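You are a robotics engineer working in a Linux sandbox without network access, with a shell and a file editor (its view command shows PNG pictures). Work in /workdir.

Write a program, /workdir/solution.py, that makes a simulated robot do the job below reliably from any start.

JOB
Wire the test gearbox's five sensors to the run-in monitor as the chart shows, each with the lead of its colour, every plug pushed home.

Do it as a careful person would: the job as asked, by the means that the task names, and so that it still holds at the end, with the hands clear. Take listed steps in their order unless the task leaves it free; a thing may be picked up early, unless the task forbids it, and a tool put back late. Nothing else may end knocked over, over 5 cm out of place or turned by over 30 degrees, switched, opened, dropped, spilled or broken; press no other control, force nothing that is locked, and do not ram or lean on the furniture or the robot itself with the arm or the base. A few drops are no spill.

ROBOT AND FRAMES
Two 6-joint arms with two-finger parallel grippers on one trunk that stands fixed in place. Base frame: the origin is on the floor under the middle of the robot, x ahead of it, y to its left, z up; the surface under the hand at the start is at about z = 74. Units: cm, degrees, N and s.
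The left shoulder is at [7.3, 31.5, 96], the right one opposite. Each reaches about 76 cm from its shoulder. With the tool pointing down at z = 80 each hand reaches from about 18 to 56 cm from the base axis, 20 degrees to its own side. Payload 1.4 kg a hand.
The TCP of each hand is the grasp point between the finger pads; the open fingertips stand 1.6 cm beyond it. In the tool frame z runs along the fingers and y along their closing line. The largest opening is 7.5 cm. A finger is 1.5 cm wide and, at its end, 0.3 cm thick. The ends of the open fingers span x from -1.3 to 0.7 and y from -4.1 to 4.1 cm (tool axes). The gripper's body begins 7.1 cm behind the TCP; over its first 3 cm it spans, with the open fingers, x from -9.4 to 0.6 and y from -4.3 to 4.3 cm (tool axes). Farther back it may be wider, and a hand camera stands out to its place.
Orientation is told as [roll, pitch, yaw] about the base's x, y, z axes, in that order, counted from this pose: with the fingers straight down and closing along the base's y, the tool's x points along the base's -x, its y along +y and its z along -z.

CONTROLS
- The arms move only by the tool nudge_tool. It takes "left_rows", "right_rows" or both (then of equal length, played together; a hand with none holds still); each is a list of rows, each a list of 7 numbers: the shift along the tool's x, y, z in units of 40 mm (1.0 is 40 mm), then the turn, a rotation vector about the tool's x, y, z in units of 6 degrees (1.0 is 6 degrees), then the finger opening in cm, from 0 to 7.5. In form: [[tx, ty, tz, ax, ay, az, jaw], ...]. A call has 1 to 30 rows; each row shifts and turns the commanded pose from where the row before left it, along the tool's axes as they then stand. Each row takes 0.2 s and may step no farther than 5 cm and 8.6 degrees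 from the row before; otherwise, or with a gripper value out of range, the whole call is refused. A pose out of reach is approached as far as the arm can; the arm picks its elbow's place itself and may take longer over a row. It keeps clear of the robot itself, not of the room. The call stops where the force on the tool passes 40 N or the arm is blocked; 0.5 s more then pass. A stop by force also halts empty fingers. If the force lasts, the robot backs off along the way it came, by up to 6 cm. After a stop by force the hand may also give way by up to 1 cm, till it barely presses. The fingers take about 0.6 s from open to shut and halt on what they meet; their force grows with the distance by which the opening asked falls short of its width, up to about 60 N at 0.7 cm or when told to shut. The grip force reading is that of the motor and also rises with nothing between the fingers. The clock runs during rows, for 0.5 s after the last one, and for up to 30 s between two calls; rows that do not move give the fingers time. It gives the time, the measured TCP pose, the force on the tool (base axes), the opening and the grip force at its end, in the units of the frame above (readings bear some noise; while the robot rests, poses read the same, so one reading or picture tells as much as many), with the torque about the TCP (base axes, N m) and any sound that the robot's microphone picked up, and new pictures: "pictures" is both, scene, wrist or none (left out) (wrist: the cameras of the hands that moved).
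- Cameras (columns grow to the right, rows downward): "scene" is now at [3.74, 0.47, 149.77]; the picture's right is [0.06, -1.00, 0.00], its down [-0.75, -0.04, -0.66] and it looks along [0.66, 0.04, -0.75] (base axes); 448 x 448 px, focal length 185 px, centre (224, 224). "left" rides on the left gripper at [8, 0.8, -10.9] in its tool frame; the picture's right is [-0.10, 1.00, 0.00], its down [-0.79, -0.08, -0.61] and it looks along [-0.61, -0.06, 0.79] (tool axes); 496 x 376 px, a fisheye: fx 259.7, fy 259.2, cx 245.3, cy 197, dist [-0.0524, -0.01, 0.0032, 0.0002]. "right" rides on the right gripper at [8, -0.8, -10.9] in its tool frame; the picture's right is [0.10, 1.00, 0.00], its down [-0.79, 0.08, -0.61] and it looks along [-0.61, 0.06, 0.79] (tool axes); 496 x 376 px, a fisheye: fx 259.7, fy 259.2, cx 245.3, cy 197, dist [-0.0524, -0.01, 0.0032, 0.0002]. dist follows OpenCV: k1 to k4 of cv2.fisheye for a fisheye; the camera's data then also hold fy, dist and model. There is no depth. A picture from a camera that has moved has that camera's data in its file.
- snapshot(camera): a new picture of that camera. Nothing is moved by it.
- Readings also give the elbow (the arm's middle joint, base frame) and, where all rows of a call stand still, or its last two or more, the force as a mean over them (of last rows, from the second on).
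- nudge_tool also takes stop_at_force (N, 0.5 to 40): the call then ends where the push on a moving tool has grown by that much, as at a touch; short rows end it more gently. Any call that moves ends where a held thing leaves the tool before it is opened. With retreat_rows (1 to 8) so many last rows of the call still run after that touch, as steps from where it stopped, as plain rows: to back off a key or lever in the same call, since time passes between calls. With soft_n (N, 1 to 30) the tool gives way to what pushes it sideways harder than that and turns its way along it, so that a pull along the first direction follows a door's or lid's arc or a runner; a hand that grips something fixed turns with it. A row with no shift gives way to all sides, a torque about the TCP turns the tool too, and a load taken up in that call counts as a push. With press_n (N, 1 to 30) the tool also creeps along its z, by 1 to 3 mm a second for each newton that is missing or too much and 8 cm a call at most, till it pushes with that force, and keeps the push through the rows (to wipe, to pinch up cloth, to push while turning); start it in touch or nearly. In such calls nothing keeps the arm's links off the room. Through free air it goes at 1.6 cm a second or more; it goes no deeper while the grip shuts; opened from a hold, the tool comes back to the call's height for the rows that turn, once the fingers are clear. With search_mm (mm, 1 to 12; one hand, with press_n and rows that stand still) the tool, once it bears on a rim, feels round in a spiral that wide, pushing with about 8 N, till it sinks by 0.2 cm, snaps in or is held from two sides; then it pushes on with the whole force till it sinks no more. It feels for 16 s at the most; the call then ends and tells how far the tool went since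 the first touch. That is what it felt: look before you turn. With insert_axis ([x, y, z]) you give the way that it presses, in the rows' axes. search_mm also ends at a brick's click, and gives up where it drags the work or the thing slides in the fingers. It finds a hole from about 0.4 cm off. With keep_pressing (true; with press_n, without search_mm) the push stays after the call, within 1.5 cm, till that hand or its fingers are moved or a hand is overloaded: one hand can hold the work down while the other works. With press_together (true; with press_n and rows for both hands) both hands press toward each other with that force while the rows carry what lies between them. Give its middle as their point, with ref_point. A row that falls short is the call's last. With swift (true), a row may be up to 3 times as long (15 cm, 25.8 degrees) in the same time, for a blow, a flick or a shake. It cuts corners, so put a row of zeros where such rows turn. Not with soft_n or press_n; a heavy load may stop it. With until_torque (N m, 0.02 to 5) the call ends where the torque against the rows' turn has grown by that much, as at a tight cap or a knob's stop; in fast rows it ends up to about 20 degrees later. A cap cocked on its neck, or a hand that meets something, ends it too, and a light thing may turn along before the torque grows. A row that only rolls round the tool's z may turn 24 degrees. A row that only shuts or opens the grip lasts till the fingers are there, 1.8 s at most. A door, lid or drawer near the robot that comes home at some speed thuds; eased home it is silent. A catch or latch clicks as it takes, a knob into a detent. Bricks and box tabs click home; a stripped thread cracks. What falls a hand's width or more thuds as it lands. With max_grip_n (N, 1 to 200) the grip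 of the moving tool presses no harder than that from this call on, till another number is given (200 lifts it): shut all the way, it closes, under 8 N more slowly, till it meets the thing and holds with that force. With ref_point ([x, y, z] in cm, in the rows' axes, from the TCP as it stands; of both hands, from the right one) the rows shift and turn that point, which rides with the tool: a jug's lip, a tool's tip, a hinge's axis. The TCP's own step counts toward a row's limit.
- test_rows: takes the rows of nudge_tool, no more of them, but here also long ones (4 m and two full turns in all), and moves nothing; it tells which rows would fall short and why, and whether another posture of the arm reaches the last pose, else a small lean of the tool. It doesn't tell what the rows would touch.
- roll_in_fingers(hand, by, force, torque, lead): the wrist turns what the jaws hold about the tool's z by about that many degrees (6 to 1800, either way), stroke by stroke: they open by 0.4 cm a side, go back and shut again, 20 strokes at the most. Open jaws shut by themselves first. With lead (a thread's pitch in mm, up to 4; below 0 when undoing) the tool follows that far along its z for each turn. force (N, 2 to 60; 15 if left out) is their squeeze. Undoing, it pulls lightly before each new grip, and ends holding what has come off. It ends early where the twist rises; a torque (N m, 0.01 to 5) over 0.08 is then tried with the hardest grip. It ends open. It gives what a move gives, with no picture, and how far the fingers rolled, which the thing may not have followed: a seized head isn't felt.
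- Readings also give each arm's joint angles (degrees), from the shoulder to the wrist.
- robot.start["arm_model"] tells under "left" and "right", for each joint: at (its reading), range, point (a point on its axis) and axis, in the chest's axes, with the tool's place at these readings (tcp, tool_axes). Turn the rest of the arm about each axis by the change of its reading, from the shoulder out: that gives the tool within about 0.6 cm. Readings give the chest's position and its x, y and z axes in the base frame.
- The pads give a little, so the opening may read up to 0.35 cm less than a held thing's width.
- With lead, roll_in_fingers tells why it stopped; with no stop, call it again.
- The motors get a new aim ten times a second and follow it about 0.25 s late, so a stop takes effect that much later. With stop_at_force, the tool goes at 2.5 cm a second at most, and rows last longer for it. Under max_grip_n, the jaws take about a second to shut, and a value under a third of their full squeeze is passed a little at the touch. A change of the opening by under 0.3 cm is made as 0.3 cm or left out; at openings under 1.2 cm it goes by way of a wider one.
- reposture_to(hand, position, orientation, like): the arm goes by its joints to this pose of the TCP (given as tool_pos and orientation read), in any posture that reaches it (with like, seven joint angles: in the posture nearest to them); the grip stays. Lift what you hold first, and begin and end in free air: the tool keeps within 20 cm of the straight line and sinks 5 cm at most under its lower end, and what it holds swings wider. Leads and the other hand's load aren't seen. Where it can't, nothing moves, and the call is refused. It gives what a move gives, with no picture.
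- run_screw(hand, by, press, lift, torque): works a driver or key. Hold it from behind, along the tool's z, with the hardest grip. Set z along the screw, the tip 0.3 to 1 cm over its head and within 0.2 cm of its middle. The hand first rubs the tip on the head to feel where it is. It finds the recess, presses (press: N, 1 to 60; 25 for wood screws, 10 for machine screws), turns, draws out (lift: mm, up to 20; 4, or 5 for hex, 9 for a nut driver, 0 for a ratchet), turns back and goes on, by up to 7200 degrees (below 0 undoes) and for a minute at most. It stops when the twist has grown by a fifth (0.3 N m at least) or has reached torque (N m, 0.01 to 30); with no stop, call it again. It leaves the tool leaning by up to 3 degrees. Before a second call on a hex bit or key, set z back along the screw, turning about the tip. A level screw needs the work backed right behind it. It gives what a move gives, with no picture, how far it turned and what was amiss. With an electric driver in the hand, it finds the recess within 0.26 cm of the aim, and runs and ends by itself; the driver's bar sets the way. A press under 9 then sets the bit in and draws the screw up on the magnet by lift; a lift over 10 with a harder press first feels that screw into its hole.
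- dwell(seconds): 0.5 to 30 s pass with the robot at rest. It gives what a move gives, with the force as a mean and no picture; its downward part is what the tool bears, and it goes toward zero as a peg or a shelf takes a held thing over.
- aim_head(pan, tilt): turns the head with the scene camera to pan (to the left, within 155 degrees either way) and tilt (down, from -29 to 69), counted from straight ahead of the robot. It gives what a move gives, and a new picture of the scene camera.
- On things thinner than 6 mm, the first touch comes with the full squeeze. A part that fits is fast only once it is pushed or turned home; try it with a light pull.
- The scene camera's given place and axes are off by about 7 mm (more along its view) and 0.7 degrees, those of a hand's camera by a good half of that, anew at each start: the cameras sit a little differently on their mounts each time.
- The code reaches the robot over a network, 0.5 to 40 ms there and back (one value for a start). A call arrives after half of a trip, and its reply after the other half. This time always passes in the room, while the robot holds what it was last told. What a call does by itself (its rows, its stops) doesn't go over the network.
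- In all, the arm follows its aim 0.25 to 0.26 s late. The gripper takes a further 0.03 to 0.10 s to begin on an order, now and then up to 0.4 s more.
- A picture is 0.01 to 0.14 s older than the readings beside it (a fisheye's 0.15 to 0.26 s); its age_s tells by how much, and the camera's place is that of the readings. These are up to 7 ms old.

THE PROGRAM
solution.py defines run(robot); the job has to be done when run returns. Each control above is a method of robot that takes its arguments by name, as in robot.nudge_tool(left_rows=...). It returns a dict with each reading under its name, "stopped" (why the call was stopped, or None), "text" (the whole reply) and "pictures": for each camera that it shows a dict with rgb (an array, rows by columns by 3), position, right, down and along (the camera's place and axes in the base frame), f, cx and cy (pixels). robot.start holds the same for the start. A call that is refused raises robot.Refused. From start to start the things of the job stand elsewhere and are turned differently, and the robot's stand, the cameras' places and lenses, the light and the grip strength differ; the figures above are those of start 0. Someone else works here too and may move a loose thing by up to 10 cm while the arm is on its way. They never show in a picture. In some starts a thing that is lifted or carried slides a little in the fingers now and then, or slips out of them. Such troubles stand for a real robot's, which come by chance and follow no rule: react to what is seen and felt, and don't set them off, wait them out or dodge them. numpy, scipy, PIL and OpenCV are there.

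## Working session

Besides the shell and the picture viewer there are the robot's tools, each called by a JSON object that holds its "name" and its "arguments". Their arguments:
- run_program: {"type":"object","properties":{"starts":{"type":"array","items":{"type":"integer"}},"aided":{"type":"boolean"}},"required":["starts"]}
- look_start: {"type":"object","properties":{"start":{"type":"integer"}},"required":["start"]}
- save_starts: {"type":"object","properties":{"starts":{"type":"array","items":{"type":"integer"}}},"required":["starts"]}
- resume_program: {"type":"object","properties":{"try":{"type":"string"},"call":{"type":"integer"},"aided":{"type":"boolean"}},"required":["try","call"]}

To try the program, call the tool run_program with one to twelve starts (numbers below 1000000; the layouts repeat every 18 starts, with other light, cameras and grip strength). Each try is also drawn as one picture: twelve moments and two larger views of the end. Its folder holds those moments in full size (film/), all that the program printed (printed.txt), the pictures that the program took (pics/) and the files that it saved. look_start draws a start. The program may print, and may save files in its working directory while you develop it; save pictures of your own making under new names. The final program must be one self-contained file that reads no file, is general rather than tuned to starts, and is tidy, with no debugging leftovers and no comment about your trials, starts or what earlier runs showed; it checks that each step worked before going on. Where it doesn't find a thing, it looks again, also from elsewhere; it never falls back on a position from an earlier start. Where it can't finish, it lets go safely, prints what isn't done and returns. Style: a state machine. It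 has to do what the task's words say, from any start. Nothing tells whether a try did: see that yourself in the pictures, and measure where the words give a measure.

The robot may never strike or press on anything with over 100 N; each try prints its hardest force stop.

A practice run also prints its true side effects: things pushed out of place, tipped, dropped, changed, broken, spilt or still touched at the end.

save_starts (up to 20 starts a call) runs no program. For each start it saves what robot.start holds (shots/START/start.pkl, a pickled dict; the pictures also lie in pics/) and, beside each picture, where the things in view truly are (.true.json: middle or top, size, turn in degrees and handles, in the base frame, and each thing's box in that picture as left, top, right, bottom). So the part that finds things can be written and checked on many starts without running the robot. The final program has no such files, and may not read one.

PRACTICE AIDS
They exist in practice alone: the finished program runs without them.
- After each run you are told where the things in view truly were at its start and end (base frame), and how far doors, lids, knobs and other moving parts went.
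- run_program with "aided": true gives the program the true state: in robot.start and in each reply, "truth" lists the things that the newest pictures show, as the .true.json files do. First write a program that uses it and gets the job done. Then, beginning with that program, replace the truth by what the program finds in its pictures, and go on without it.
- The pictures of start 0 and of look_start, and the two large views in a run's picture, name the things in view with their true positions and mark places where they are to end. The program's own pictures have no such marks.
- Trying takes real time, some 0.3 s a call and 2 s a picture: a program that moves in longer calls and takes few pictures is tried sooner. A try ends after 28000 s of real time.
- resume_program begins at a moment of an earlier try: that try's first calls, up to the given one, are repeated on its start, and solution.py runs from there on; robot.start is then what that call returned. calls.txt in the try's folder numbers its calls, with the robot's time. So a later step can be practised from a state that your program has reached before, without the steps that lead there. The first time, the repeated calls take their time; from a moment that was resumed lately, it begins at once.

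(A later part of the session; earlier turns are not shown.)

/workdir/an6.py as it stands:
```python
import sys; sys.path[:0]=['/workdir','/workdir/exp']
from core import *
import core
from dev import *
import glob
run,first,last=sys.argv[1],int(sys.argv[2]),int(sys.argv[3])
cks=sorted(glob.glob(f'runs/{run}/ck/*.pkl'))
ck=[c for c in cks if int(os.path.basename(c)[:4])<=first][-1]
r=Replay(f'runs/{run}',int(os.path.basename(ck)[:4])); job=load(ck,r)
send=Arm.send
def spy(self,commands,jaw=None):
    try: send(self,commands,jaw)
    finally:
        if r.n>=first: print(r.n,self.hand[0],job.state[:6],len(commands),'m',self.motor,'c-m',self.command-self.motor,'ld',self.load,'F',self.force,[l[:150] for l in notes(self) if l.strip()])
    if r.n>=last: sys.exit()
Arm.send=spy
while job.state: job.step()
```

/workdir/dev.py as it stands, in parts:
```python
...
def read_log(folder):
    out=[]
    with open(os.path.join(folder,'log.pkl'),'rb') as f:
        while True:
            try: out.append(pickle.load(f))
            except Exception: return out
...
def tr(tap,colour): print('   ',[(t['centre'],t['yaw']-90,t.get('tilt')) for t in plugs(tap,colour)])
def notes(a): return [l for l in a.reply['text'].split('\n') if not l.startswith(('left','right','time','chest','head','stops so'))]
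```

```bash
cd /workdir; cut -c1-170 runs/024_start2/dev.txt | grep -v "^[0-9]* \(above\|hung\|over spot\|before\|released\)" | head -260
```

```text
20 calibrated left 5 22.00 [46.88 -2.54  0.52]
23 survey 34.00 {red:[<50.2,47.5,74.75,168>] green:[<42.1,26.1,74.75,157>,<43.7,30.6,74.75,157>] white:[<38.0,57.0,74.75,143>,<35.3,53.1,74.75,144>]}
26 survey 52.00 {red:[<50.1,47.8,74.75,169>] green:[<41.7,26.6,74.75,159>,<43.4,30.9,74.75,157>] white:[<35.2,53.1,74.75,145>,<37.9,57.0,74.75,144>]}
45 calibrated right 5 22.00 [47.16 -2.43  0.94]
48 survey -24.00 {yellow:[<35.8,-19.9,74.75,-178>,<36.0,-24.7,74.75,-178>] blue:[<45.0,-43.8,74.75,-148>,<42.7,-39.8,74.75,-148>]}
51 survey -42.00 {yellow:[<35.7,-25.4,74.75,-179>,<35.5,-20.7,74.75,180>] blue:[<45.0,-44.5,74.75,-149>,<42.7,-40.4,74.75,-149>]}
52 lead yellow [[-99.59,yellow],[0.34,red],[0.83,blue],[0.66,green],[0.44,white]]
55 survey -17.80 {yellow:[<36.1,-24.7,74.75,-177>,<35.9,-19.9,74.75,-177>]}
59 hover <36.0,-20.2,74.75,-177> 0.69 0.00 False left
62 low <35.4,-20.3,75.03,-178> -0.31 0.81  T [34.7, -20.5, 74.7]/-179/90 [34.8, -25.3, 74.7]/-179/90
65 gripping [-0.02  0.25 -0.07] [ 0.7 -5.3  3.8]
66 gripped 1.41 False False
66 spot <37.3,-10.6,74.75,-81> None 0.06
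70 laid  T [29.0, 14.1, 108.5]/-217/82 [41.5, -11.6, 75.0]/-61/90
72 set down  T [36.8, 43.5, 75.0]/-242/74 [41.1, -11.4, 74.7]/-61/90
75 survey -13.00 {yellow:[<40.6,-10.4,74.75,-52>]}
78 hover <37.6,-13.4,74.75,-63> 0.04 0.00 True left
78 !! yellow, take_plug: the plug does not lie as it was seen
83 survey -12.85 {}
86 survey 41.01 {}
89 survey -12.00 {}
92 survey 4.00 {}
96 survey -28.00 {}
100 survey 20.00 {}
104 survey -44.00 {}
108 survey 36.00 {}
112 survey -36.00 {}
115 survey -46.00 {}
119 survey 52.00 {}
122 survey 46.00 {}
125 survey 56.00 {}
125 lead red [[220.44,yellow],[0.33,red],[0.45,blue],[0.65,green],[0.45,white]]
128 survey 45.14 {red:[<50.3,47.9,74.75,170>,<51.3,52.5,74.75,169>]}
131 hover <50.4,48.2,74.75,170> 0.67 0.00 False left
134 low <49.9,48.1,74.59,170> -0.34 0.76  T [51.0, 52.1, 74.8]/-191/90 [50.1, 47.4, 74.7]/-191/90
136 gripping [-0.   -0.01  0.12] [-0.3  0.4  1.9]
137 gripped 1.39 False False
137 spot <37.5,-20.6,74.75,-81> None 0.05
142 laid  T [37.9, -25.7, 74.7]/-184/85 [30.3, 5.1, 108.2]/-228/78
144 set down  T [39.4, -24.6, 74.7]/-99/90 [37.3, 33.0, 75.0]/-241/82
148 survey -23.00 {red:[<39.0,-22.5,74.75,-97>]}
151 hover <38.5,-22.7,74.75,-96> 0.82 24.00 True right
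154 low <38.6,-22.6,74.78,-96> 0.99 0.91  T [39.4, -24.6, 74.7]/-99/90 [37.3, 33.0, 75.0]/-241/82
155 gripping [0.1  0.02 0.04] [-1.1 -2.   0.4]
156 gripped 1.38 True True
156 spot <37.4,-18.6,74.75,-81> 1 0.44
160 laid  T [37.9, 5.6, 115.8]/48/110 [35.3, -16.4, 74.7]/-187/90
163 held [5,6,4,3,2,1,0] 1.38 0.94 [ 0.1   0.01 -0.12] -0.00 <39.7,23.6,77.09,1>  T [41.3, 23.1, 76.9]/1/91 [34.4, -16.4, 74.7]/-57/90
171 entered 1.81 [ 2.52 -0.38  0.23] [-11.4  -5.9   0.4]
173 held [3,2,4,0] 1.38 0.83 [-0.23 -0.02  0.03] 0.52 <45.0,23.0,79.05,2>  T [46.7, 22.6, 79.0]/1/91 [34.4, -16.4, 74.7]/-62/90
173 check 1.25 [-0.09  0.04] [19.76  0.7   0.52]
174 pushed -0.89 [-4.5 -6.2  0.3]
178 seat 1 [3,2,4,0] -0.09 0.86  T [48.0, 22.6, 79.0]/0/91 [34.4, -16.4, 74.7]/-65/90
181 survey -20.98 {red:[<32.0,-15.3,74.75,-39>]}
184 hover <31.7,-14.9,74.75,-40> 0.81 0.00 True right
187 low <32.0,-15.0,74.71,-38> 2.38 0.81  T [48.0, 22.6, 79.0]/0/91 [34.4, -16.4, 74.7]/-65/90
188 gripping [-0.16 -0.09  0.09] [-0.5  0.3  2.3]
189 gripped 1.38 True True
192 held [2,3,4,6,7,8,9] 1.38 0.88 [-0.09  0.    0.03] -0.77 <40.0,-7.7,77.28,1>  T [48.0, 22.6, 79.0]/0/91 [41.2, -8.2, 77.2]/69/92
200 entered 1.55 [ 2.26 -0.25  0.08] [-9.4 -0.9 -0.4]
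202 held [9,8,7,5,4,3] 1.38 0.86 [-0.14 -0.01  0.  ] -0.25 <45.4,-7.8,79.02,1>  T [48.0, 22.6, 79.0]/0/91 [46.7, -8.2, 78.9]/-267/91
202 check 1.19 [-0.06  0.03] [ 0.08 -0.17  0.04]
203 pushed -0.70 [-5.8 -1.9  3.1]
207 seat 6 [8,7,9,5,3] -0.12 0.96  T [48.0, 22.6, 79.0]/0/91 [48.0, -8.2, 79.0]/23/91
207 lead white [[220.41,yellow],[0.43,blue],[0.40,green],[0.17,white]]
211 survey 50.76 {white:[<35.0,53.4,74.75,144>,<37.8,57.3,74.75,144>]}
214 hover <37.1,57.5,74.75,145> 0.84 -12.00 True left
217 low <37.2,57.6,74.83,144> 0.66 0.97  T [38.3, 57.3, 74.7]/-215/90 [35.6, 53.4, 74.7]/-215/90
220 gripping [-0.24 -0.32 -0.13] [-3.2 -0.5  0.9]
221 gripped 1.41 True True
221 spot <51.3,51.6,74.75,52> 4 0.21
225 laid  T [43.3, 34.9, 116.7]/9/112 [49.6, 48.2, 74.7]/-101/90
228 held [2,3,0,4,5,7,8,9] 1.40 0.71 [-0.13 -0.06 -0.14] -2.21 <39.7,6.3,77.49,1>  T [40.7, 5.9, 77.5]/0/91 [48.7, 47.6, 75.4]/-31/103
233 entered 1.54 [2.23 0.32 0.25] [-9.   3.3 -0.2]
235 held [3,2,5,0,7] 1.40 0.73 [-0.    0.   -0.01] -0.08 <45.2,6.5,79.03,1>  T [46.2, 6.0, 79.0]/0/89 [51.4, 43.7, 74.7]/17/90
235 check 1.27 [-0.04  0.04] [-0.6  -0.48  0.2 ]
236 pushed -0.11 [ 0.5 -2.4  0.5]
240 seat 4 [2,3,0,5,7] 0.05 0.88  T [48.0, 6.0, 79.0]/0/90 [51.4, 43.7, 74.7]/17/90
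243 survey 48.96 {}
246 survey 52.00 {}
249 survey 36.00 {white:[<48.2,44.0,74.75,17>]}
252 hover <48.2,44.3,74.75,18> 0.73 0.00 True left
255 low <48.4,44.3,74.50,18> 1.42 0.90  T [48.0, 6.0, 79.0]/0/90 [51.4, 43.7, 74.7]/17/90
256 gripping [-0.18 -0.09  0.09] [-2.5 -1.5  1.1]
257 gripped 1.41 True True
261 held [7,5,9] 1.40 0.64 [-0.04 -0.08 -0.02] -1.66 <40.8,-23.6,77.36,1>  T [48.0, 6.0, 79.0]/0/90 [41.3, -24.1, 77.3]/0/90
269 entered 0.50 [ 1.2  -0.13  1.13] [-15.6   8.6   2.9]
278 entered 0.61 [ 1.29  1.07 -0.41] [-13.4   8.3   0.6]
287 entered 0.45 [1.13 0.73 0.12] [-14.7   8.8   2.3]
296 entered 0.59 [ 1.26  1.44 -0.92] [-13.7   7.2   0.4]
304 entered 0.66 [ 1.36 -0.3   1.53] [-13.1   4.7   3.4]
313 entered 0.60 [ 1.28  1.37 -1.02] [-13.3   8.6   0.3]
317 entered 2.17 [2.86 0.33 0.84] [-9.6  4.2 -1.1]
319 held [7,8,5] 1.40 0.75 [ 0.09 -0.01 -0.05] -0.79 <46.5,-23.2,79.01,1>  T [48.0, 6.0, 79.0]/0/90 [46.7, -23.8, 79.0]/0/90
319 check 2.04 [-0.02  0.04] [-20.38  -1.65   0.25]
320 pushed -0.03 [  2.6 -10.4   0.1]
324 seat 9 [8,7,5] -0.14 0.91  T [48.0, 6.0, 79.0]/0/90 [48.0, -23.8, 79.0]/0/91
324 lead green [[220.84,yellow],[0.67,blue],[0.17,green]]
327 survey 24.02 {green:[<41.7,26.3,74.75,157>,<42.2,29.7,74.75,154>]}
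330 hover <42.3,29.9,74.75,155> 0.65 0.00 False left
333 low <42.0,29.9,74.64,154> 0.17 0.47  T [42.3, 29.9, 74.7]/-207/90 [41.7, 26.4, 74.7]/-203/90
335 gripping [-0.05 -0.02  0.1 ] [0.1 0.6 1.2]
336 gripped 1.39 False False
336 spot <39.3,51.5,74.75,76> None 0.09
340 laid  T [27.9, 30.2, 108.3]/-178/77 [36.9, 50.7, 74.8]/6/90
342 set down  T [35.9, -3.1, 75.0]/-152/87 [37.6, 46.6, 74.7]/31/90
345 survey 49.00 {green:[<34.3,46.6,74.75,30>]}
348 hover <34.5,46.9,74.75,30> 0.80 0.00 True left
351 low <34.2,46.9,74.66,31> 1.64 0.96  T [35.9, -3.2, 75.0]/-152/87 [37.6, 46.6, 74.7]/31/90
354 gripping [-0.52 -0.45 -0.08] [-4.2 -3.9  6.5]
355 gripped 1.40 True True
355 spot <39.3,49.5,74.75,76> 5 0.17
359 laid  T [39.7, 35.7, 74.8]/-59/90 [39.8, 28.2, 117.4]/-2/113
362 held [2,3,5,7,8] 1.39 0.46 [-0.04 -0.04  0.01] -2.29 <40.5,-2.6,77.96,1>  T [39.6, 35.5, 74.7]/-52/90 [41.5, -3.2, 77.9]/0/92
370 entered 0.13 [ 0.83 -0.    0.54] [-14.6   4.5   3.7]
379 entered 1.26 [1.95 0.4  0.02] [-9.5  3.8 -1.7]
381 held [2,3,7,8] 1.39 0.44 [ 0.13 -0.02 -0.04] -0.26 <45.1,-2.4,79.12,1>  T [39.6, 35.5, 74.7]/-52/90 [46.1, -3.0, 79.1]/0/89
381 check 0.97 [0.01 0.1 ] [-0.08  0.35  0.05]
382 pushed -0.33 [-0.9 -0.8  2.3]
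386 seat 5 [3,2,7,8] -0.02 0.98  T [39.6, 35.5, 74.7]/-52/90 [48.0, -3.0, 79.0]/0/90
389 survey 46.99 {green:[<38.9,34.9,74.75,128>]}
392 hover <38.9,34.7,74.75,127> 0.69 0.00 False left
395 low <38.4,35.1,74.92,129> -2.84 0.58  T [39.5, 35.2, 74.8]/-47/90 [48.0, -3.0, 79.0]/0/90
397 gripping [ 0.1  -0.08  0.09] [1.  1.  0.3]
398 gripped 1.42 False False
398 placing <36.3,49.5,74.75,121>
401 set down  T [37.3, 47.7, 74.8]/-42/90 [48.0, -3.0, 79.0]/0/90
404 survey 47.00 {green:[<38.3,42.4,74.75,140>]}
407 hover <38.2,42.3,74.75,140> 0.69 0.00 False left
410 low <37.8,42.6,74.75,140> -1.82 0.65  T [38.6, 42.8, 74.8]/-40/90 [48.0, -3.0, 79.0]/0/90
412 gripping [0.07 0.04 0.02] [-0.3  1.  -0.2]
413 gripped 1.41 False False
413 placing <36.3,49.5,74.75,121>
416 set down  T [37.3, 47.4, 74.7]/-42/90 [48.0, -3.0, 79.0]/0/90
419 survey 47.00 {}
422 survey 52.00 {}
425 survey 36.00 {}
428 survey 56.00 {}
431 survey 46.00 {}
434 survey 20.00 {}
437 survey 4.00 {}
440 survey -12.00 {}
444 survey -28.00 {}
447 survey -44.00 {}
450 survey -36.00 {}
453 survey -46.00 {}
456 seat 5 [2,3,7,8] 0.03 0.89  T [28.4, 43.1, 94.3]/33/119 [48.0, -3.0, 79.0]/-1/90
462 unplugged -4.94
462 spot <35.2,-40.6,74.75,-88> 3 0.98
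466 laid  T [26.3, -18.3, 59.1]/-136/53 [38.6, -18.2, 116.4]/20/109
469 held [3,2,5,0,8] 1.40 0.83 [-0.53  0.    0.13] 1.20 <39.1,11.9,77.39,1>  T [25.1, 13.4, 26.5]/-196/49 [40.7, 11.4, 77.2]/0/90
477 entered -0.06 [0.63 0.16 0.35] [-16.1  -6.    3.2]
482 entered 1.36 [ 2.07 -0.37  0.03] [-7.4 -2.8 -2.1]
484 held [5,2,0] 1.40 0.83 [-0.25 -0.01  0.02] 0.22 <44.9,12.1,79.05,1>  T [25.3, 14.3, 32.8]/-147/50 [46.7, 11.6, 79.0]/1/91
484 check 1.05 [-0.07  0.03] [0.05 0.6  0.4 ]
485 pushed -1.00 [-2.6 -3.   0.8]
489 seat 3 [0,2,5] -0.04 0.87  T [24.7, 13.8, 34.2]/-141/49 [48.0, 11.6, 79.0]/0/91
492 survey -32.99 {}
495 survey -44.00 {}
498 survey -28.00 {}
501 survey -36.00 {}
504 survey -12.00 {}
507 survey -46.00 {}
510 survey 4.00 {}
514 survey 20.00 {}
517 survey 36.00 {}
520 survey 52.00 {}
523 survey 46.00 {}
526 survey 56.00 {}
529 seat 3 [0,2] -0.20 0.93  T [24.7, 13.8, 34.2]/-141/49 [48.0, 11.6, 79.0]/0/91
535 unplugged -4.98
535 spot <47.3,47.6,74.75,58> 5 0.08
539 laid  T [51.3, 49.5, 74.7]/-116/90 [41.7, 28.7, 116.5]/-1/107
542 held [2,3,5,7,8] 1.39 0.76 [-0.04 -0.05 -0.08] 4.31 <39.7,-3.0,77.42,1>  T [48.8, 45.5, 74.7]/-95/90 [40.9, -3.5, 77.3]/0/86
550 entered 0.16 [0.86 0.06 0.73] [-19.1   6.    6.4]
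559 entered 1.25 [1.95 0.39 0.01] [-8.9  3.4 -1.9]
561 held [3,2,7,8] 1.39 0.61 [-0.36  0.05  0.05] 0.34 <44.7,-2.4,79.08,1>  T [48.8, 45.5, 74.7]/-95/90 [46.2, -3.0, 79.0]/0/90
561 check 0.63 [0.03 0.04] [-0.16  0.92 -0.11]
562 pushed -0.75 [-1.3 -2.4  3.4]
566 seat 5 [8,7,3,2] -0.05 0.95  T [48.8, 45.4, 74.7]/-96/90 [48.0, -3.0, 79.0]/0/90
569 survey 44.99 {}
572 survey 52.00 {}
575 survey 36.00 {green:[<46.7,44.4,74.75,83>]}
578 hover <46.5,44.6,74.75,84> 0.83 -6.00 True left
581 low <46.5,45.1,74.55,85> -0.25 0.88  T [48.8, 45.4, 74.7]/-96/90 [48.0, -3.0, 79.0]/0/90
584 gripping [-0.06 -0.32 -0.02] [ 2.4 -0.1  1.4]
585 gripped 1.40 True True
588 held [2,0,7,8] 1.39 0.53 [ 0.17 -0.02  0.15] -0.75 <39.8,11.5,77.64,0>  T [41.2, 11.0, 77.6]/-181/92 [48.0, -3.0, 79.0]/0/90
592 entered 1.19 [1.89 0.22 0.11] [-9.6  1.5 -0.7]
594 held [2,0] 1.39 0.63 [ 0.3  -0.04 -0.08] -1.25 <45.2,12.2,78.93,2>  T [46.2, 11.6, 79.0]/-179/91 [48.0, -3.0, 79.0]/0/90
594 check 1.38 [-0.01 -0.03] [-0.44 -1.42  0.71]
595 pushed -0.02 [ 1.5 -1.2 -1.2]
599 seat 3 [2,0] -0.13 0.90  T [48.0, 11.6, 79.0]/-179/91 [48.0, -3.0, 79.0]/0/90
599 lead blue [[220.65,yellow],[0.73,blue]]
603 survey -37.16 {blue:[<45.0,-44.5,74.75,-149>,<42.6,-40.3,74.75,-149>]}
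606 hover <45.1,-44.4,74.75,-150> 0.73 0.00 False right
609 low <44.8,-44.5,74.63,-149> -0.66 0.77  T [41.6, -41.3, 74.7]/-151/90 [44.0, -45.5, 74.7]/-151/90
610 gripping [-0.01 -0.09  0.1 ] [-1.2 -0.9  1.7]
611 gripped 1.39 False False
611 spot <37.6,-38.5,74.75,-81> None 0.43
615 laid  T [37.1, -35.6, 75.0]/86/90 [28.1, -20.7, 108.0]/-157/79
617 set down  T [37.7, -34.8, 74.7]/-224/90 [36.1, 19.8, 75.1]/-251/74
620 survey -31.00 {blue:[<36.5,-33.1,74.75,-70>]}
623 hover <36.1,-32.8,74.75,-71> 0.80 0.00 True right
626 low <36.3,-33.1,74.57,-71> 0.88 0.87  T [37.7, -34.8, 74.7]/-224/90 [36.3, 19.8, 75.0]/-255/74
629 gripping [-0.26 -0.   -0.01] [1.3 1.9 0.9]
630 gripped 1.39 True True
630 spot <37.6,-34.5,74.75,-81> 2 1.15
634 laid  T [38.8, -11.7, 116.6]/-241/111 [35.1, -29.5, 74.7]/-17/90
637 held [2,0] 1.39 0.86 [-0.4   0.01 -0.02] 0.01 <39.5,17.6,77.73,1>  T [41.2, 17.1, 77.6]/-265/91 [35.6, -28.2, 74.7]/-23/84
645 entered 0.11 [0.8  0.17 0.87] [-15.6  -7.6   2.9]
654 entered 1.69 [ 2.39 -0.3   0.08] [-10.7  -6.3  -0.5]
656 held [0] 1.39 0.82 [-0.16  0.    0.02] 0.86 <44.9,17.7,79.06,1>  T [46.8, 17.2, 79.0]/-222/90 [35.6, -28.1, 74.7]/-23/88
656 check 1.16 [-0.07  0.01] [0.35 1.58 0.27]
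657 !! blue, push: stopped in row 15 (right hand): the arm was blocked; the commanded pose is now the measured one
657 pushed -1.34 [-1.6 -2.6  2.2]
662 seat 2 [0] -0.63 0.92  T [47.2, 17.2, 79.0]/-6/90 [35.5, -28.1, 74.7]/-23/88
666 seat 2 [0] -0.89 0.93  T [47.2, 17.2, 79.0]/-6/90 [35.5, -28.1, 74.7]/-23/88
672 !! blue, push: stopped in row 15 (left hand): the arm was blocked; the commanded pose is now the measured one
672 pushed 0.06 [-1.1 -0.8 -1.6]
677 seat 2 [0] -0.34 0.87  T [48.0, 17.2, 79.0]/1/90 [35.5, -28.1, 74.7]/-23/88
680 seat 2 [0] -0.15 0.91  T [48.0, 17.2, 79.0]/1/90 [35.5, -28.1, 74.7]/-23/88
686 !! blue, push: stopped in row 15 (left hand): the arm was blocked; the commanded pose is now the measured one
686 pushed 0.03 [ 1.2  0.4 -5.1]
691 seat 2 [0] -0.21 0.91  T [48.0, 17.2, 79.0]/8/90 [35.5, -28.1, 74.7]/-23/88
695 survey -27.00 {blue:[<33.3,-27.2,74.75,-21>]}
698 hover <33.2,-27.2,74.75,-22> 0.82 0.00 True right
701 low <33.6,-27.2,74.49,-22> 2.40 1.00  T [48.0, 17.2, 79.0]/8/90 [35.5, -28.1, 74.7]/-23/88
704 gripping [-2.95 -0.03  7.79] [-0.3 -4.3 19.5]
706 !! blue, take_plug: the fingers shut to 0.0 cm, so not on the plug alone
711 survey -19.67 {blue:[<33.6,-27.4,74.75,-22>]}
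715 hover <33.8,-27.8,74.75,-22> 0.81 0.00 True left
718 low <33.3,-27.5,75.21,-22> 3.68 0.87  T [48.0, 17.2, 79.0]/8/90 [35.5, -28.1, 74.7]/-23/88
721 gripping [-0.13  0.4   1.72] [-1.4  4.3 -0.4]
723 !! blue, take_plug: the fingers shut to 0.0 cm, so not on the plug alone
729 survey -19.85 {blue:[<34.1,-26.7,74.75,-21>]}
732 hover <34.1,-27.1,74.75,-21> 0.28 0.00 True right
732 !! blue, take_plug: the plug does not lie as it was seen
737 survey -19.12 {blue:[<34.1,-26.9,74.75,-21>]}
741 hover <34.5,-27.3,74.75,-21> 0.77 0.00 True left
744 low <33.8,-27.1,75.27,-22> 8.33 0.97  T [48.0, 17.2, 79.0]/8/90 [36.1, -27.7, 74.7]/-22/82
747 gripping [-0.35  1.04  1.34] [-1.1  4.4  0.8]
749 !! blue, take_plug: the fingers shut to 0.0 cm, so not on the plug alone
755 survey -19.40 {blue:[<34.2,-26.6,74.75,-21>]}
758 hover <34.2,-27.1,74.75,-21> 0.28 0.00 True right
758 !! blue, take_plug: the plug does not lie as it was seen
763 survey -19.07 {blue:[<34.3,-26.9,74.75,-21>]}
767 hover <34.7,-27.3,74.75,-21> 0.78 0.00 True left
770 low <34.1,-27.2,75.24,-22> 8.10 0.90  T [48.0, 17.2, 79.0]/8/90 [36.3, -27.7, 74.7]/-23/82
773 gripping [-0.59  1.48 -0.05] [ 2.4 -7.3 -0.2]
774 gripped 1.40 True True
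777 held [7] 1.40 0.46 [-0.1  -0.05  0.24] -1.90 <41.4,-17.0,80.45,2>  T [48.0, 17.2, 79.0]/8/90 [42.5, -17.5, 80.3]/2/90
785 entered 0.18 [0.87 0.53 3.03] [-13.7   4.7   2.7]
794 entered 0.15 [0.85 0.4  3.44] [-15.2   7.1   2.7]
803 entered 0.13 [0.82 0.43 3.31] [-16.3   6.9   2.7]
812 entered 0.12 [0.8  0.74 2.98] [-15.1   7.3   2.7]
821 entered 0.14 [0.84 0.27 3.19] [-15.3   6.1   2.5]
830 entered 0.17 [0.85 0.95 3.01] [-15.5   6.8   1.9]
839 entered 0.15 [0.84 0.43 3.19] [-14.8   6.2   1.6]
843 held [] 1.39 0.43 [0.09 0.   0.07] 3.55 <40.7,-16.8,77.65,1>  T [48.0, 17.2, 79.0]/6/90 [41.7, -17.1, 77.3]/1/88
```

```bash
cd /workdir; cut -c1-170 runs/024_start3/dev.txt | grep -v "^[0-9]* \(above\|hung\|over spot\|before\|released\)" | head -125
```

```text
20 calibrated left 5 22.00 [48.67 -8.79 -0.86]
23 survey 34.00 {red:[<38.2,38.5,74.75,157>,<40.9,42.4,74.75,153>] green:[<49.4,35.9,74.75,180>,<49.8,31.3,74.75,-177>] white:[<49.3,46.5,74.75,160>]}
26 survey 52.00 {red:[<40.8,43.0,74.75,154>,<38.2,39.0,74.75,158>] green:[<49.4,31.8,74.75,-177>,<49.2,36.4,74.75,-179>] white:[<52.3,51.1,74.75,159>]}
45 calibrated right 5 22.00 [49.58 -8.06  0.55]
48 survey -24.00 {yellow:[<39.2,-33.9,74.75,-155>,<41.1,-38.3,74.75,-155>] blue:[<41.9,-47.5,74.75,-159>,<43.4,-51.9,74.75,-158>]}
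51 survey -42.00 {yellow:[<38.9,-34.3,74.75,-157>,<41.0,-38.6,74.75,-156>] blue:[<43.4,-52.3,74.75,-160>,<41.8,-47.8,74.75,-160>]}
52 lead white [[0.35,yellow],[0.68,red],[0.92,blue],[1.24,green],[-99.21,white]]
56 survey 52.00 {white:[<48.9,48.1,74.75,160>,<51.8,52.2,74.75,160>]}
59 survey 49.57 {white:[<49.1,47.8,74.75,160>,<52.1,51.9,74.75,160>]}
62 hover <49.1,48.2,74.75,160> 0.70 0.00 False left
65 low <49.1,48.1,74.46,160> -0.97 0.66  T [49.7, 52.5, 74.7]/-200/90 [46.6, 48.4, 74.7]/-200/90
67 gripping [-0.09 -0.17  0.  ] [-1.1  0.4  0.3]
68 gripped 1.40 False False
68 spot <39.3,19.8,74.75,83> None 0.73
72 laid  T [44.8, 26.9, 76.4]/29/40 [29.9, 4.2, 107.6]/-226/97
74 set down  T [45.7, 28.0, 76.6]/36/33 [35.6, -16.9, 74.8]/-182/90
77 survey 23.00 {white:[<38.6,-16.6,74.75,-168>]}
81 hover <39.0,-16.4,74.75,-167> 0.71 0.00 False right
84 low <38.7,-16.6,74.60,-166> -0.31 0.66  T [45.7, 28.0, 76.6]/36/33 [35.6, -16.9, 74.8]/-182/90
85 gripping [-0.2  -0.03 -0.11] [-1.9 -1.1  3. ]
86 gripped 1.40 False False
86 spot <39.3,17.8,74.75,83> None 0.06
90 laid  T [37.0, 23.8, 74.7]/59/90 [29.8, -7.3, 108.4]/-55/78
92 set down  T [36.7, 23.2, 74.7]/68/90 [36.5, -37.0, 75.3]/23/70
96 survey 21.00 {white:[<37.3,21.4,74.75,69>]}
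100 hover <37.9,23.3,74.75,69> 0.76 0.00 True right
103 hover <37.9,23.0,74.75,69> 0.77 0.00 True right
106 low <37.2,22.0,75.33,69> 0.87 0.97  T [36.7, 23.2, 74.7]/68/90 [36.5, -37.0, 75.3]/23/70
108 gripping [-0.05 -0.11  0.11] [1.3 1.  0. ]
109 gripped 1.40 True True
109 spot <39.4,7.8,74.75,83> 9 0.79
113 laid  T [39.2, -10.4, 116.6]/30/111 [35.0, 4.7, 74.7]/-147/90
116 held [9,8] 1.40 0.92 [-0.3   0.01  0.04] -1.39 <42.6,-29.3,77.29,-0>  T [41.1, -29.1, 77.3]/-1/90 [35.7, 3.0, 74.9]/-168/90
121 entered 0.17 [ 0.87 -0.19 -0.06] [-22.8   0.2  12.4]
130 entered 1.36 [ 2.06 -0.19 -0.14] [-6.7 -0.9 -3.4]
132 held [8] 1.40 0.91 [-0.1   0.    0.05] 0.46 <47.9,-28.9,79.02,0>  T [46.5, -28.8, 79.0]/-1/90 [35.7, 3.0, 74.9]/-168/90
132 check 1.14 [0.03 0.01] [ 0.06  0.49 -0.23]
133 pushed -0.85 [-11.1  -2.1   3.9]
137 seat 9 [8,7,6,5] -0.45 1.00  T [47.6, -28.8, 79.0]/0/91 [35.7, 3.0, 74.9]/-168/90
140 seat 9 [7,8,6,5] -0.49 0.99  T [47.6, -28.8, 79.0]/0/91 [35.7, 3.0, 74.9]/-168/90
146 pushed -0.27 [-6.8 -0.8  0.7]
150 seat 9 [8,7,6,5] -0.16 0.99  T [47.9, -28.8, 79.0]/1/90 [35.7, 3.1, 75.0]/-168/90
154 survey 21.04 {white:[<35.4,2.3,74.75,12>]}
157 hover <35.7,2.4,74.75,13> 0.68 0.00 True left
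160 low <35.2,2.4,75.02,17> 0.25 0.58  T [47.9, -28.8, 79.0]/1/90 [35.7, 3.1, 75.0]/-168/90
163 gripping [-0.5   0.81  1.43] [0.6 0.8 0.9]
165 !! white, take_plug: the fingers shut to 0.0 cm, so not on the plug alone
170 survey 15.57 {white:[<35.2,2.7,74.75,15>]}
174 hover <36.1,3.6,74.75,14> 0.66 0.00 True right
177 low <34.8,3.2,75.50,10> 4.62 0.36  T [47.9, -28.8, 79.0]/1/90 [35.6, 3.3, 75.0]/-166/90
180 gripping [0.26 0.4  1.36] [-1.7 -3.   2. ]
182 !! white, take_plug: the fingers shut to 0.0 cm, so not on the plug alone
188 survey 15.88 {white:[<35.2,2.8,74.75,14>]}
191 hover <35.7,2.9,74.75,13> 0.60 0.00 True left
194 low <35.7,2.8,74.73,16> 2.45 0.43  T [47.9, -28.8, 79.0]/1/90 [35.6, 3.5, 75.1]/-167/90
197 gripping [-0.19  0.27  1.66] [-0.4  2.   1.1]
199 !! white, take_plug: the fingers shut to 0.0 cm, so not on the plug alone
204 survey 16.00 {white:[<35.3,2.8,74.75,12>]}
208 hover <36.1,3.5,74.75,12> 0.61 0.00 True right
211 low <36.3,3.4,74.50,13> -5.33 0.44  T [47.9, -28.8, 79.0]/1/90 [35.7, 3.3, 75.1]/-169/90
214 gripping [0.4  0.55 1.49] [-1.4 -1.6  1.3]
216 !! white, take_plug: the fingers shut to 0.0 cm, so not on the plug alone
222 survey 16.00 {white:[<34.5,2.8,74.75,11>]}
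225 hover <35.1,2.8,74.75,11> 0.60 0.00 True left
228 low <34.2,2.7,75.29,19> 3.54 0.57  T [47.9, -28.8, 79.0]/1/90 [35.0, 3.4, 75.0]/-170/90
231 gripping [-0.42  1.    2.01] [0.2 2.3 2. ]
233 !! white, take_plug: the fingers shut to 0.0 cm, so not on the plug alone
238 survey 16.00 {white:[<34.6,2.9,74.75,11>]}
242 hover <35.5,3.6,74.75,11> 0.61 0.00 True right
245 low <35.2,3.5,75.08,11> 2.98 0.44  T [47.9, -28.8, 79.0]/1/90 [35.0, 3.4, 75.0]/-170/90
248 gripping [0.17 0.42 2.4 ] [-1.3 -1.8  0.3]
250 !! white, take_plug: the fingers shut to 0.0 cm, so not on the plug alone
256 survey 16.12 {white:[<34.5,2.8,74.75,11>]}
259 hover <35.1,2.9,74.75,11> 0.62 0.00 True left
262 low <34.1,2.8,75.55,18> 5.09 0.61  T [47.9, -28.8, 79.0]/1/90 [35.0, 3.4, 75.0]/-170/90
265 gripping [-0.31  0.93  2.08] [-0.7  1.9  0.7]
267 !! white, take_plug: the fingers shut to 0.0 cm, so not on the plug alone
272 survey 16.00 {white:[<34.6,2.9,74.75,11>]}
276 hover <35.4,3.5,74.75,12> 0.62 0.00 True right
279 low <35.5,3.4,74.96,16> 9.66 0.51  T [47.9, -28.8, 79.0]/1/90 [35.0, 3.4, 75.0]/-170/90
282 gripping [0.83 1.16 2.94] [-0.8 -1.2  1.1]
284 !! white, take_plug: the fingers shut to 0.0 cm, so not on the plug alone
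290 survey 16.12 {white:[<34.5,2.8,74.75,11>]}
293 hover <35.1,2.8,74.75,12> 0.60 0.00 True left
296 low <34.2,2.8,75.33,19> 3.95 0.57  T [47.9, -28.8, 79.0]/1/90 [35.0, 3.4, 75.0]/-170/90
299 gripping [-0.16  0.78  2.24] [-0.5  1.3  1.1]
301 !! white, take_plug: the fingers shut to 0.0 cm, so not on the plug alone
306 survey 16.00 {white:[<34.7,2.9,74.75,12>]}
310 hover <35.4,3.5,74.75,10> 0.62 0.00 True right
313 low <35.7,3.3,74.83,12> 6.05 0.48  T [47.9, -28.8, 79.0]/1/90 [35.0, 3.4, 75.0]/-170/90
316 gripping [0.25 0.41 2.56] [-2.5 -2.2  0.2]
318 !! white, take_plug: the fingers shut to 0.0 cm, so not on the plug alone
324 survey 16.13 {white:[<34.5,2.8,74.75,11>]}
327 hover <35.1,2.8,74.75,12> 0.61 0.00 True left
330 low <33.7,2.6,75.57,17> 4.29 0.56  T [47.9, -28.8, 79.0]/1/90 [35.0, 3.4, 75.0]/-170/90
333 gripping [0.04 1.21 2.9 ] [-0.7  2.4  0.9]
335 !! white, take_plug: the fingers shut to 0.0 cm, so not on the plug alone
340 survey 16.00 {white:[<34.7,2.9,74.75,11>]}
344 hover <35.4,3.5,74.75,12> 0.61 0.00 True right
347 low <35.4,3.4,75.03,16> 9.55 0.50  T [47.9, -28.8, 79.0]/1/90 [35.0, 3.4, 75.0]/-170/90
350 gripping [0.84 1.27 2.97] [-0.8 -1.   1.2]
352 !! white, take_plug: the fingers shut to 0.0 cm, so not on the plug alone
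354 lead green [[1.68,yellow],[0.66,red],[2.20,blue],[0.57,green]]
358 survey 34.91 {green:[<49.4,31.0,74.75,-102>]}
361 hover <49.0,31.3,74.75,-101> 0.83 12.00 True left
364 low <49.2,31.0,74.56,-101> 3.40 0.86  T [48.1, 29.7, 74.7]/78/90 [51.6, 27.6, 75.3]/81/99
367 gripping [0.74 0.63 4.79] [-0.6  0.5  2.4]
369 !! green, take_plug: the fingers shut to 0.0 cm, so not on the plug alone
374 survey 34.12 {green:[<49.5,31.2,74.75,-101>]}
377 hover <49.1,31.3,74.75,-101> 0.83 12.00 True left
380 low <49.2,30.9,74.50,-102> 2.67 0.89  T [48.1, 29.7, 74.7]/78/90 [51.6, 27.6, 75.3]/81/99
383 gripping [0.72 0.63 4.69] [ 0.7 -0.1  1.6]
385 !! green, take_plug: the fingers shut to 0.0 cm, so not on the plug alone
390 survey 34.28 {green:[<49.5,31.2,74.75,-102>]}
393 hover <49.0,31.3,74.75,-101> 0.83 12.00 True left
396 low <49.2,31.0,74.59,-101> 3.24 0.85  T [48.1, 29.7, 74.7]/78/90 [51.6, 27.6, 75.3]/81/99
399 gripping [1.12 0.66 4.15] [-3.8 -1.1  0.1]
401 !! green, take_plug: the fingers shut to 0.0 cm, so not on the plug alone
406 survey 34.32 {green:[<49.5,31.1,74.75,-101>]}
409 survey 39.52 {green:[<49.4,31.4,74.75,-102>]}
412 hover <49.0,31.3,74.75,-101> 0.83 12.00 True left
415 low <49.2,31.0,74.55,-102> 3.17 0.89  T [48.1, 29.7, 74.7]/78/90 [51.6, 27.6, 75.3]/81/99
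418 gripping [1.1  0.69 4.16] [-3.  -1.1  0.4]
420 !! green, take_plug: the fingers shut to 0.0 cm, so not on the plug alone
425 survey 34.53 {green:[<49.5,31.1,74.75,-102>]}
```

```bash
cd /workdir; python an6.py 024_start3 150 183 | cut -c1-420; echo; python an6.py 024_start2 692 724 | cut -c1-420
```

```text
151 r find_p 8 m [-34.62 -12.97 121.21  55.41  88.72   3.46] c-m [-0.04  0.53 -1.08  0.86 -0.75 -0.11] ld [0. 0. 0. 0. 0. 0.] F [-1.1  1.4 -1.4] []
152 l find_p 9 m [ 31.    15.33 102.47  55.    97.5   29.49] c-m [-0.06  1.55 -1.78  0.86  0.76  0.45] ld [0. 0. 0. 0. 0. 0.] F [-2.3  1.9 -1. ] []
155 l take_p 7 m [ 58.31  20.79 116.83  26.87 130.88  60.83] c-m [ 1.65  3.75  2.11 -6.87  4.23  3.32] ld [0. 0. 0. 0. 0. 0.] F [1.6 0.2 1.2] []
158 l take_p 6 m [ 55.84  30.49 116.82  19.17 131.89  64.97] c-m [ 0.89  4.28  1.08 -5.69  2.21  2.36] ld [0. 0. 0. 0. 0. 0.] F [-0.5 -0.6  1. ] []
161 l take_p 1 m [ 56.98  32.26 117.66  16.4  132.64  65.59] c-m [ 1.39  4.63  0.49 -5.3   3.12  2.44] ld [0. 0. 0. 0. 0. 0.] F [-0.1  0.4  2.1] []
162 l take_p 1 m [ 57.    32.47 117.67  16.38 132.71  65.71] c-m [ 1.52  4.58  0.46 -5.49  3.21  2.47] ld [0. 0. 0. 0. 0. 0.] F [-0.9  0.5  2.1] []
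163 l take_p 1 m [ 57.19  32.65 117.68  16.38 132.88  66.08] c-m [ 1.48  4.55  0.46 -5.64  3.18  2.25] ld [0. 0. 0. 0. 0. 0.] F [0.6 0.8 0.9] []
164 l take_p 0 m [ 57.48  32.79 117.53  15.58 134.    66.19] c-m [ 1.2   4.41  0.61 -4.84  2.06  2.14] ld [0. 0. 0. 0. 0. 0.] F [-0.1  0.   1.2] []
165 l take_p 0 m [ 57.47  32.82 117.5   15.61 134.    66.19] c-m [ 1.2   4.38  0.64 -4.87  2.06  2.14] ld [0. 0. 0. 0. 0. 0.] F [-0.9  1.   1.3] []
white, take_plug: the fingers shut to 0.0 cm, so not on the plug alone
166 l recove 0 m [ 57.48  32.81 117.54  15.59 134.01  66.25] c-m [ 1.19  4.38  0.6  -4.85  2.06  2.08] ld [0. 0. 0. 0. 0. 0.] F [0.3 0.7 0.7] []
167 l recove 3 m [ 57.3   20.35 110.96  36.75 133.87  66.11] c-m [ 1.88  0.62  2.01 -4.45  1.31  2.72] ld [0. 0. 0. 0. 0. 0.] F [ 0.   0.2 -1.9] []
168 l find_p 5 m [35.41 24.28 86.65 64.46 96.59 33.92] c-m [ 1.47 -0.8   4.97 -5.47  0.31  0.86] ld [0. 0. 0. 0. 0. 0.] F [-3.3  2.5 -1.3] []
171 l find_p 10 m [-31.32 -10.22 113.21  60.92  93.96   0.19] c-m [-1.74 -2.87  7.79 -8.25 -2.95 -1.3 ] ld [0. 0. 0. 0. 0. 0.] F [-1.3 -1.4 -1.2] []
172 r take_p 14 m [ 57.8   19.01 123.94   6.41 116.28  36.  ] c-m [ 0.53  3.85  0.75 -6.18  0.5   0.91] ld [0. 0. 0. 0. 0. 0.] F [-2.2 -5.2  6.9] []
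175 r take_p 7 m [ 56.59  31.88 116.39   2.88 118.45  44.52] c-m [-0.27  3.16  1.73 -2.71  1.26  1.  ] ld [0. 0. 0. 0. 0. 0.] F [ 0.  -0.6  2.5] []
178 r take_p 1 m [ 56.16  33.51 116.34   2.4  116.37  42.69] c-m [-0.17  2.94  1.55 -3.14 -0.46 -0.35] ld [0. 0. 0. 0. 0. 0.] F [-1.3  0.1  2.1] []
179 r take_p 1 m [ 56.18  33.71 116.3    2.2  116.3   44.11] c-m [-0.19  2.89  0.52 -3.09 -0.39  0.77] ld [0. 0. 0. 0. 0. 0.] F [-1.2 -2.5  0.9] []
180 r take_p 1 m [ 56.22  33.76 116.31   1.9  116.32  44.19] c-m [-0.22  2.99  0.47 -2.94 -0.4   0.43] ld [0. 0. 0. 0. 0. 0.] F [-1.7 -3.   2. ] []
181 r take_p 0 m [ 56.2   33.79 116.25   1.84 116.42  44.2 ] c-m [-0.21  2.96  0.53 -2.88 -0.51  0.42] ld [0. 0. 0. 0. 0. 0.] F [-1.8 -2.7  1.5] []
182 r take_p 0 m [ 56.17  33.79 116.23   1.53 116.43  44.19] c-m [-0.18  2.96  0.55 -2.57 -0.52  0.43] ld [0. 0. 0. 0. 0. 0.] F [-0.4 -1.5  1.4] []
white, take_plug: the fingers shut to 0.0 cm, so not on the plug alone
183 r recove 0 m [ 56.16  33.85 116.21   1.51 116.42  44.14] c-m [-0.17  2.91  0.57 -2.55 -0.51  0.47] ld [0. 0. 0. 0. 0. 0.] F [-1.9 -2.4  0.9] []

692 l find_p 9 m [-33.3  -13.72 120.58  48.58  87.52  -0.09] c-m [-0.53  0.79 -0.83  0.48 -1.12 -1.28] ld [0. 0. 0. 0. 0. 0.] F [-1.3 -2.2 -2.1] []
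693 r find_p 5 m [ -0.71   2.43 118.07  47.02  90.4    1.28] c-m [ 1.06  0.87 -2.13  0.4   0.04 -0.43] ld [0. 0. 0. 0. 0. 0.] F [-2.7  0.1 -1.2] []
696 r take_p 8 m [ 19.46 -16.42 160.58   0.39 115.79  30.72] c-m [ 1.66  4.34  2.6  -9.57  3.14  4.58] ld [0. 0. 0. 0. 0. 0.] F [ 0.9 -4.3 18.5] []
699 r take_p 14 m [ 19.57 -16.43 160.59   0.28 115.79  30.61] c-m [ -3.53  30.44   2.87 -35.08  -1.89   2.99] ld [0. 0. 0. 0. 0. 0.] F [ 1.  -5.  19.7] []
702 r take_p 6 m [ 19.59 -16.5  160.61   0.21 115.8   30.55] c-m [ -3.68  33.82   1.08 -37.77  -2.22   3.18] ld [0. 0. 0. 0. 0. 0.] F [ 0.7 -4.5 19. ] []
703 r take_p 1 m [ 19.58 -16.51 160.61   0.2  115.79  30.5 ] c-m [ -3.82  33.98   6.35 -37.91  -0.48   4.08] ld [0. 0. 0. 0. 0. 0.] F [-0.1 -4.4 19.9] []
704 r take_p 1 m [ 19.59 -16.51 160.6    0.2  115.79  30.5 ] c-m [ -3.98  34.13   6.51 -38.07  -0.48   4.23] ld [0. 0. 0. 0. 0. 0.] F [-0.3 -4.3 19.5] []
705 r take_p 0 m [ 19.59 -16.51 160.6    0.2  115.79  30.5 ] c-m [ -3.98  34.13   6.51 -38.07  -0.48   4.23] ld [0. 0. 0. 0. 0. 0.] F [ 0.5 -4.9 21. ] []
706 r take_p 0 m [ 19.64 -16.51 160.6    0.21 115.81  30.52] c-m [ -4.03  34.13   6.51 -38.07  -0.5    4.21] ld [0. 0. 0. 0. 0. 0.] F [-0.2 -4.5 21.4] []
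blue, take_plug: the fingers shut to 0.0 cm, so not on the plug alone
707 r recove 0 m [ 19.64 -16.5  160.6    0.2  115.81  30.52] c-m [ -4.03  34.12   6.52 -38.06  -0.5    4.21] ld [0. 0. 0. 0. 0. 0.] F [ 1.1 -4.6 21.5] []
708 r recove 2 m [ 28.37 -36.32 147.11  28.71 122.9   33.98] c-m [ -7.19  12.2   11.65 -19.42  -5.62  -1.31] ld [0. 0. 0. 0. 0. 0.] F [ 0.8 -1.  -1.2] []
709 r find_p 6 m [ 19.73  -3.38 101.6   63.32  94.93  17.86] c-m [ -6.35   8.72  12.16 -13.78  -4.41  -3.03] ld [0. 0. 0. 0. 0. 0.] F [-3.4 -0.2 -1.4] []
712 r find_p 8 m [-34.81 -19.6  105.31  65.86  84.6   -0.19] c-m [ -0.59   6.72  16.18 -16.15   3.33   0.19] ld [0. 0. 0. 0. 0. 0.] F [0.1 0.6 1.2] []
713 l take_p 19 m [ 72.6   67.2   37.19  38.1  120.19  40.58] c-m [ 0.41  3.16 -0.25 -2.24 -0.94 -1.83] ld [0. 0. 0. 0. 0. 0.] F [-1.8  7.2  0.3] []
716 l take_p 6 m [ 69.97  72.52  36.89  32.69 113.64  33.41] c-m [-0.26  5.52 -3.56 -1.73 -1.   -1.17] ld [0. 0. 0. 0. 0. 0.] F [ 0.2 -1.4  1.1] []
719 l take_p 1 m [ 69.86  72.39  37.29  31.71 112.97  33.37] c-m [-0.16  6.41 -5.23 -1.74 -0.68 -1.36] ld [0. 0. 0. 0. 0. 0.] F [-1.4  4.   0.4] []
720 l take_p 1 m [ 69.93  70.72  47.26  23.91 112.92  32.81] c-m [-0.22  2.18 -1.48 -2.93 -1.03 -1.44] ld [0. 0. 0. 0. 0. 0.] F [ 1.6 -7.1  0.2] []
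721 l take_p 1 m [ 69.88  70.5   44.88  24.   112.9   32.76] c-m [-0.17  4.29 -3.9  -0.57 -0.47 -1.54] ld [0. 0. 0. 0. 0. 0.] F [-1.4  4.3 -0.4] []
722 l take_p 0 m [ 69.85  70.39  43.86  24.37 113.13  32.67] c-m [-0.14  4.4  -2.88 -0.95 -0.7  -1.45] ld [0. 0. 0. 0. 0. 0.] F [-1.7  2.4  1. ] []
723 l take_p 0 m [ 69.89  70.53  44.01  24.5  113.18  32.69] c-m [-0.17  4.26 -3.03 -1.08 -0.75 -1.47] ld [0. 0. 0. 0. 0. 0.] F [ 0.9 -3.7  0.1] []
blue, take_plug: the fingers shut to 0.0 cm, so not on the plug alone
724 l recove 0 m [ 69.87  70.5   44.08  24.49 113.22  32.69] c-m [-0.15  4.29 -3.1  -1.06 -0.78 -1.47] ld [0. 0. 0. 0. 0. 0.] F [-0.1 -2.   0.5] []
```

```bash
cd /workdir; cat > an7.py <<'E'
import sys,re,collections
from dev import *
C=collections.Counter(); ex={}
for s in range(4):
    for n,name,kw,r in read_log(f'runs/024_start{s}'):
        if isinstance(r,str): print(s,n,'REFUSED',r); continue
        for l in r.get('text','').split('\n'):
            if l.startswith(('left','right','time','chest','head','stops so')) or not l.strip(): continue
            k=re.sub(r'[-\d.]+','#',l)[:100]; C[k]+=1; ex.setdefault(k,[]).append((s,n))
for k,c in C.most_common(40): print(c,k,ex[k][:14])
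E
python an7.py
```

```text
632 taken [(0, 5), (0, 8), (0, 11), (0, 14), (0, 17), (0, 20), (0, 23), (0, 26), (0, 30), (0, 33), (0, 36), (0, 39), (0, 42), (0, 45)]
23 heard: snap [(0, 109), (0, 211), (0, 258), (0, 402), (0, 775), (0, 891), (1, 181), (1, 288), (1, 444), (1, 673), (1, 709), (1, 757), (1, 863), (2, 174)]
7 heard: thud [(0, 549), (0, 563), (0, 884), (1, 316), (1, 331), (1, 789), (2, 76)]
5 stopped in row # (left hand): the force on the tool passed its limit at # N (the readings are from a [(0, 666), (0, 775), (1, 181), (1, 709), (1, 848)]
4 heard: pop [(0, 384), (0, 557), (2, 462), (2, 535)]
4 stopped in row # (left hand): the arm was blocked; the commanded pose is now the measured one [(0, 559), (1, 757), (2, 672), (2, 686)]
4 the left forearm leant on something, up to # N [(1, 216), (1, 217), (1, 218), (1, 219)]
2 stopped in row # (right hand): the arm was blocked; the commanded pose is now the measured one [(1, 327), (2, 657)]
1 stopped in row # (left hand): the arm was blocked (hand on something outside); the commanded pose is [(1, 745)]
1 stopped in row # (left hand): the held thing left the tool; the commanded pose is now the measured o [(1, 788)]
```

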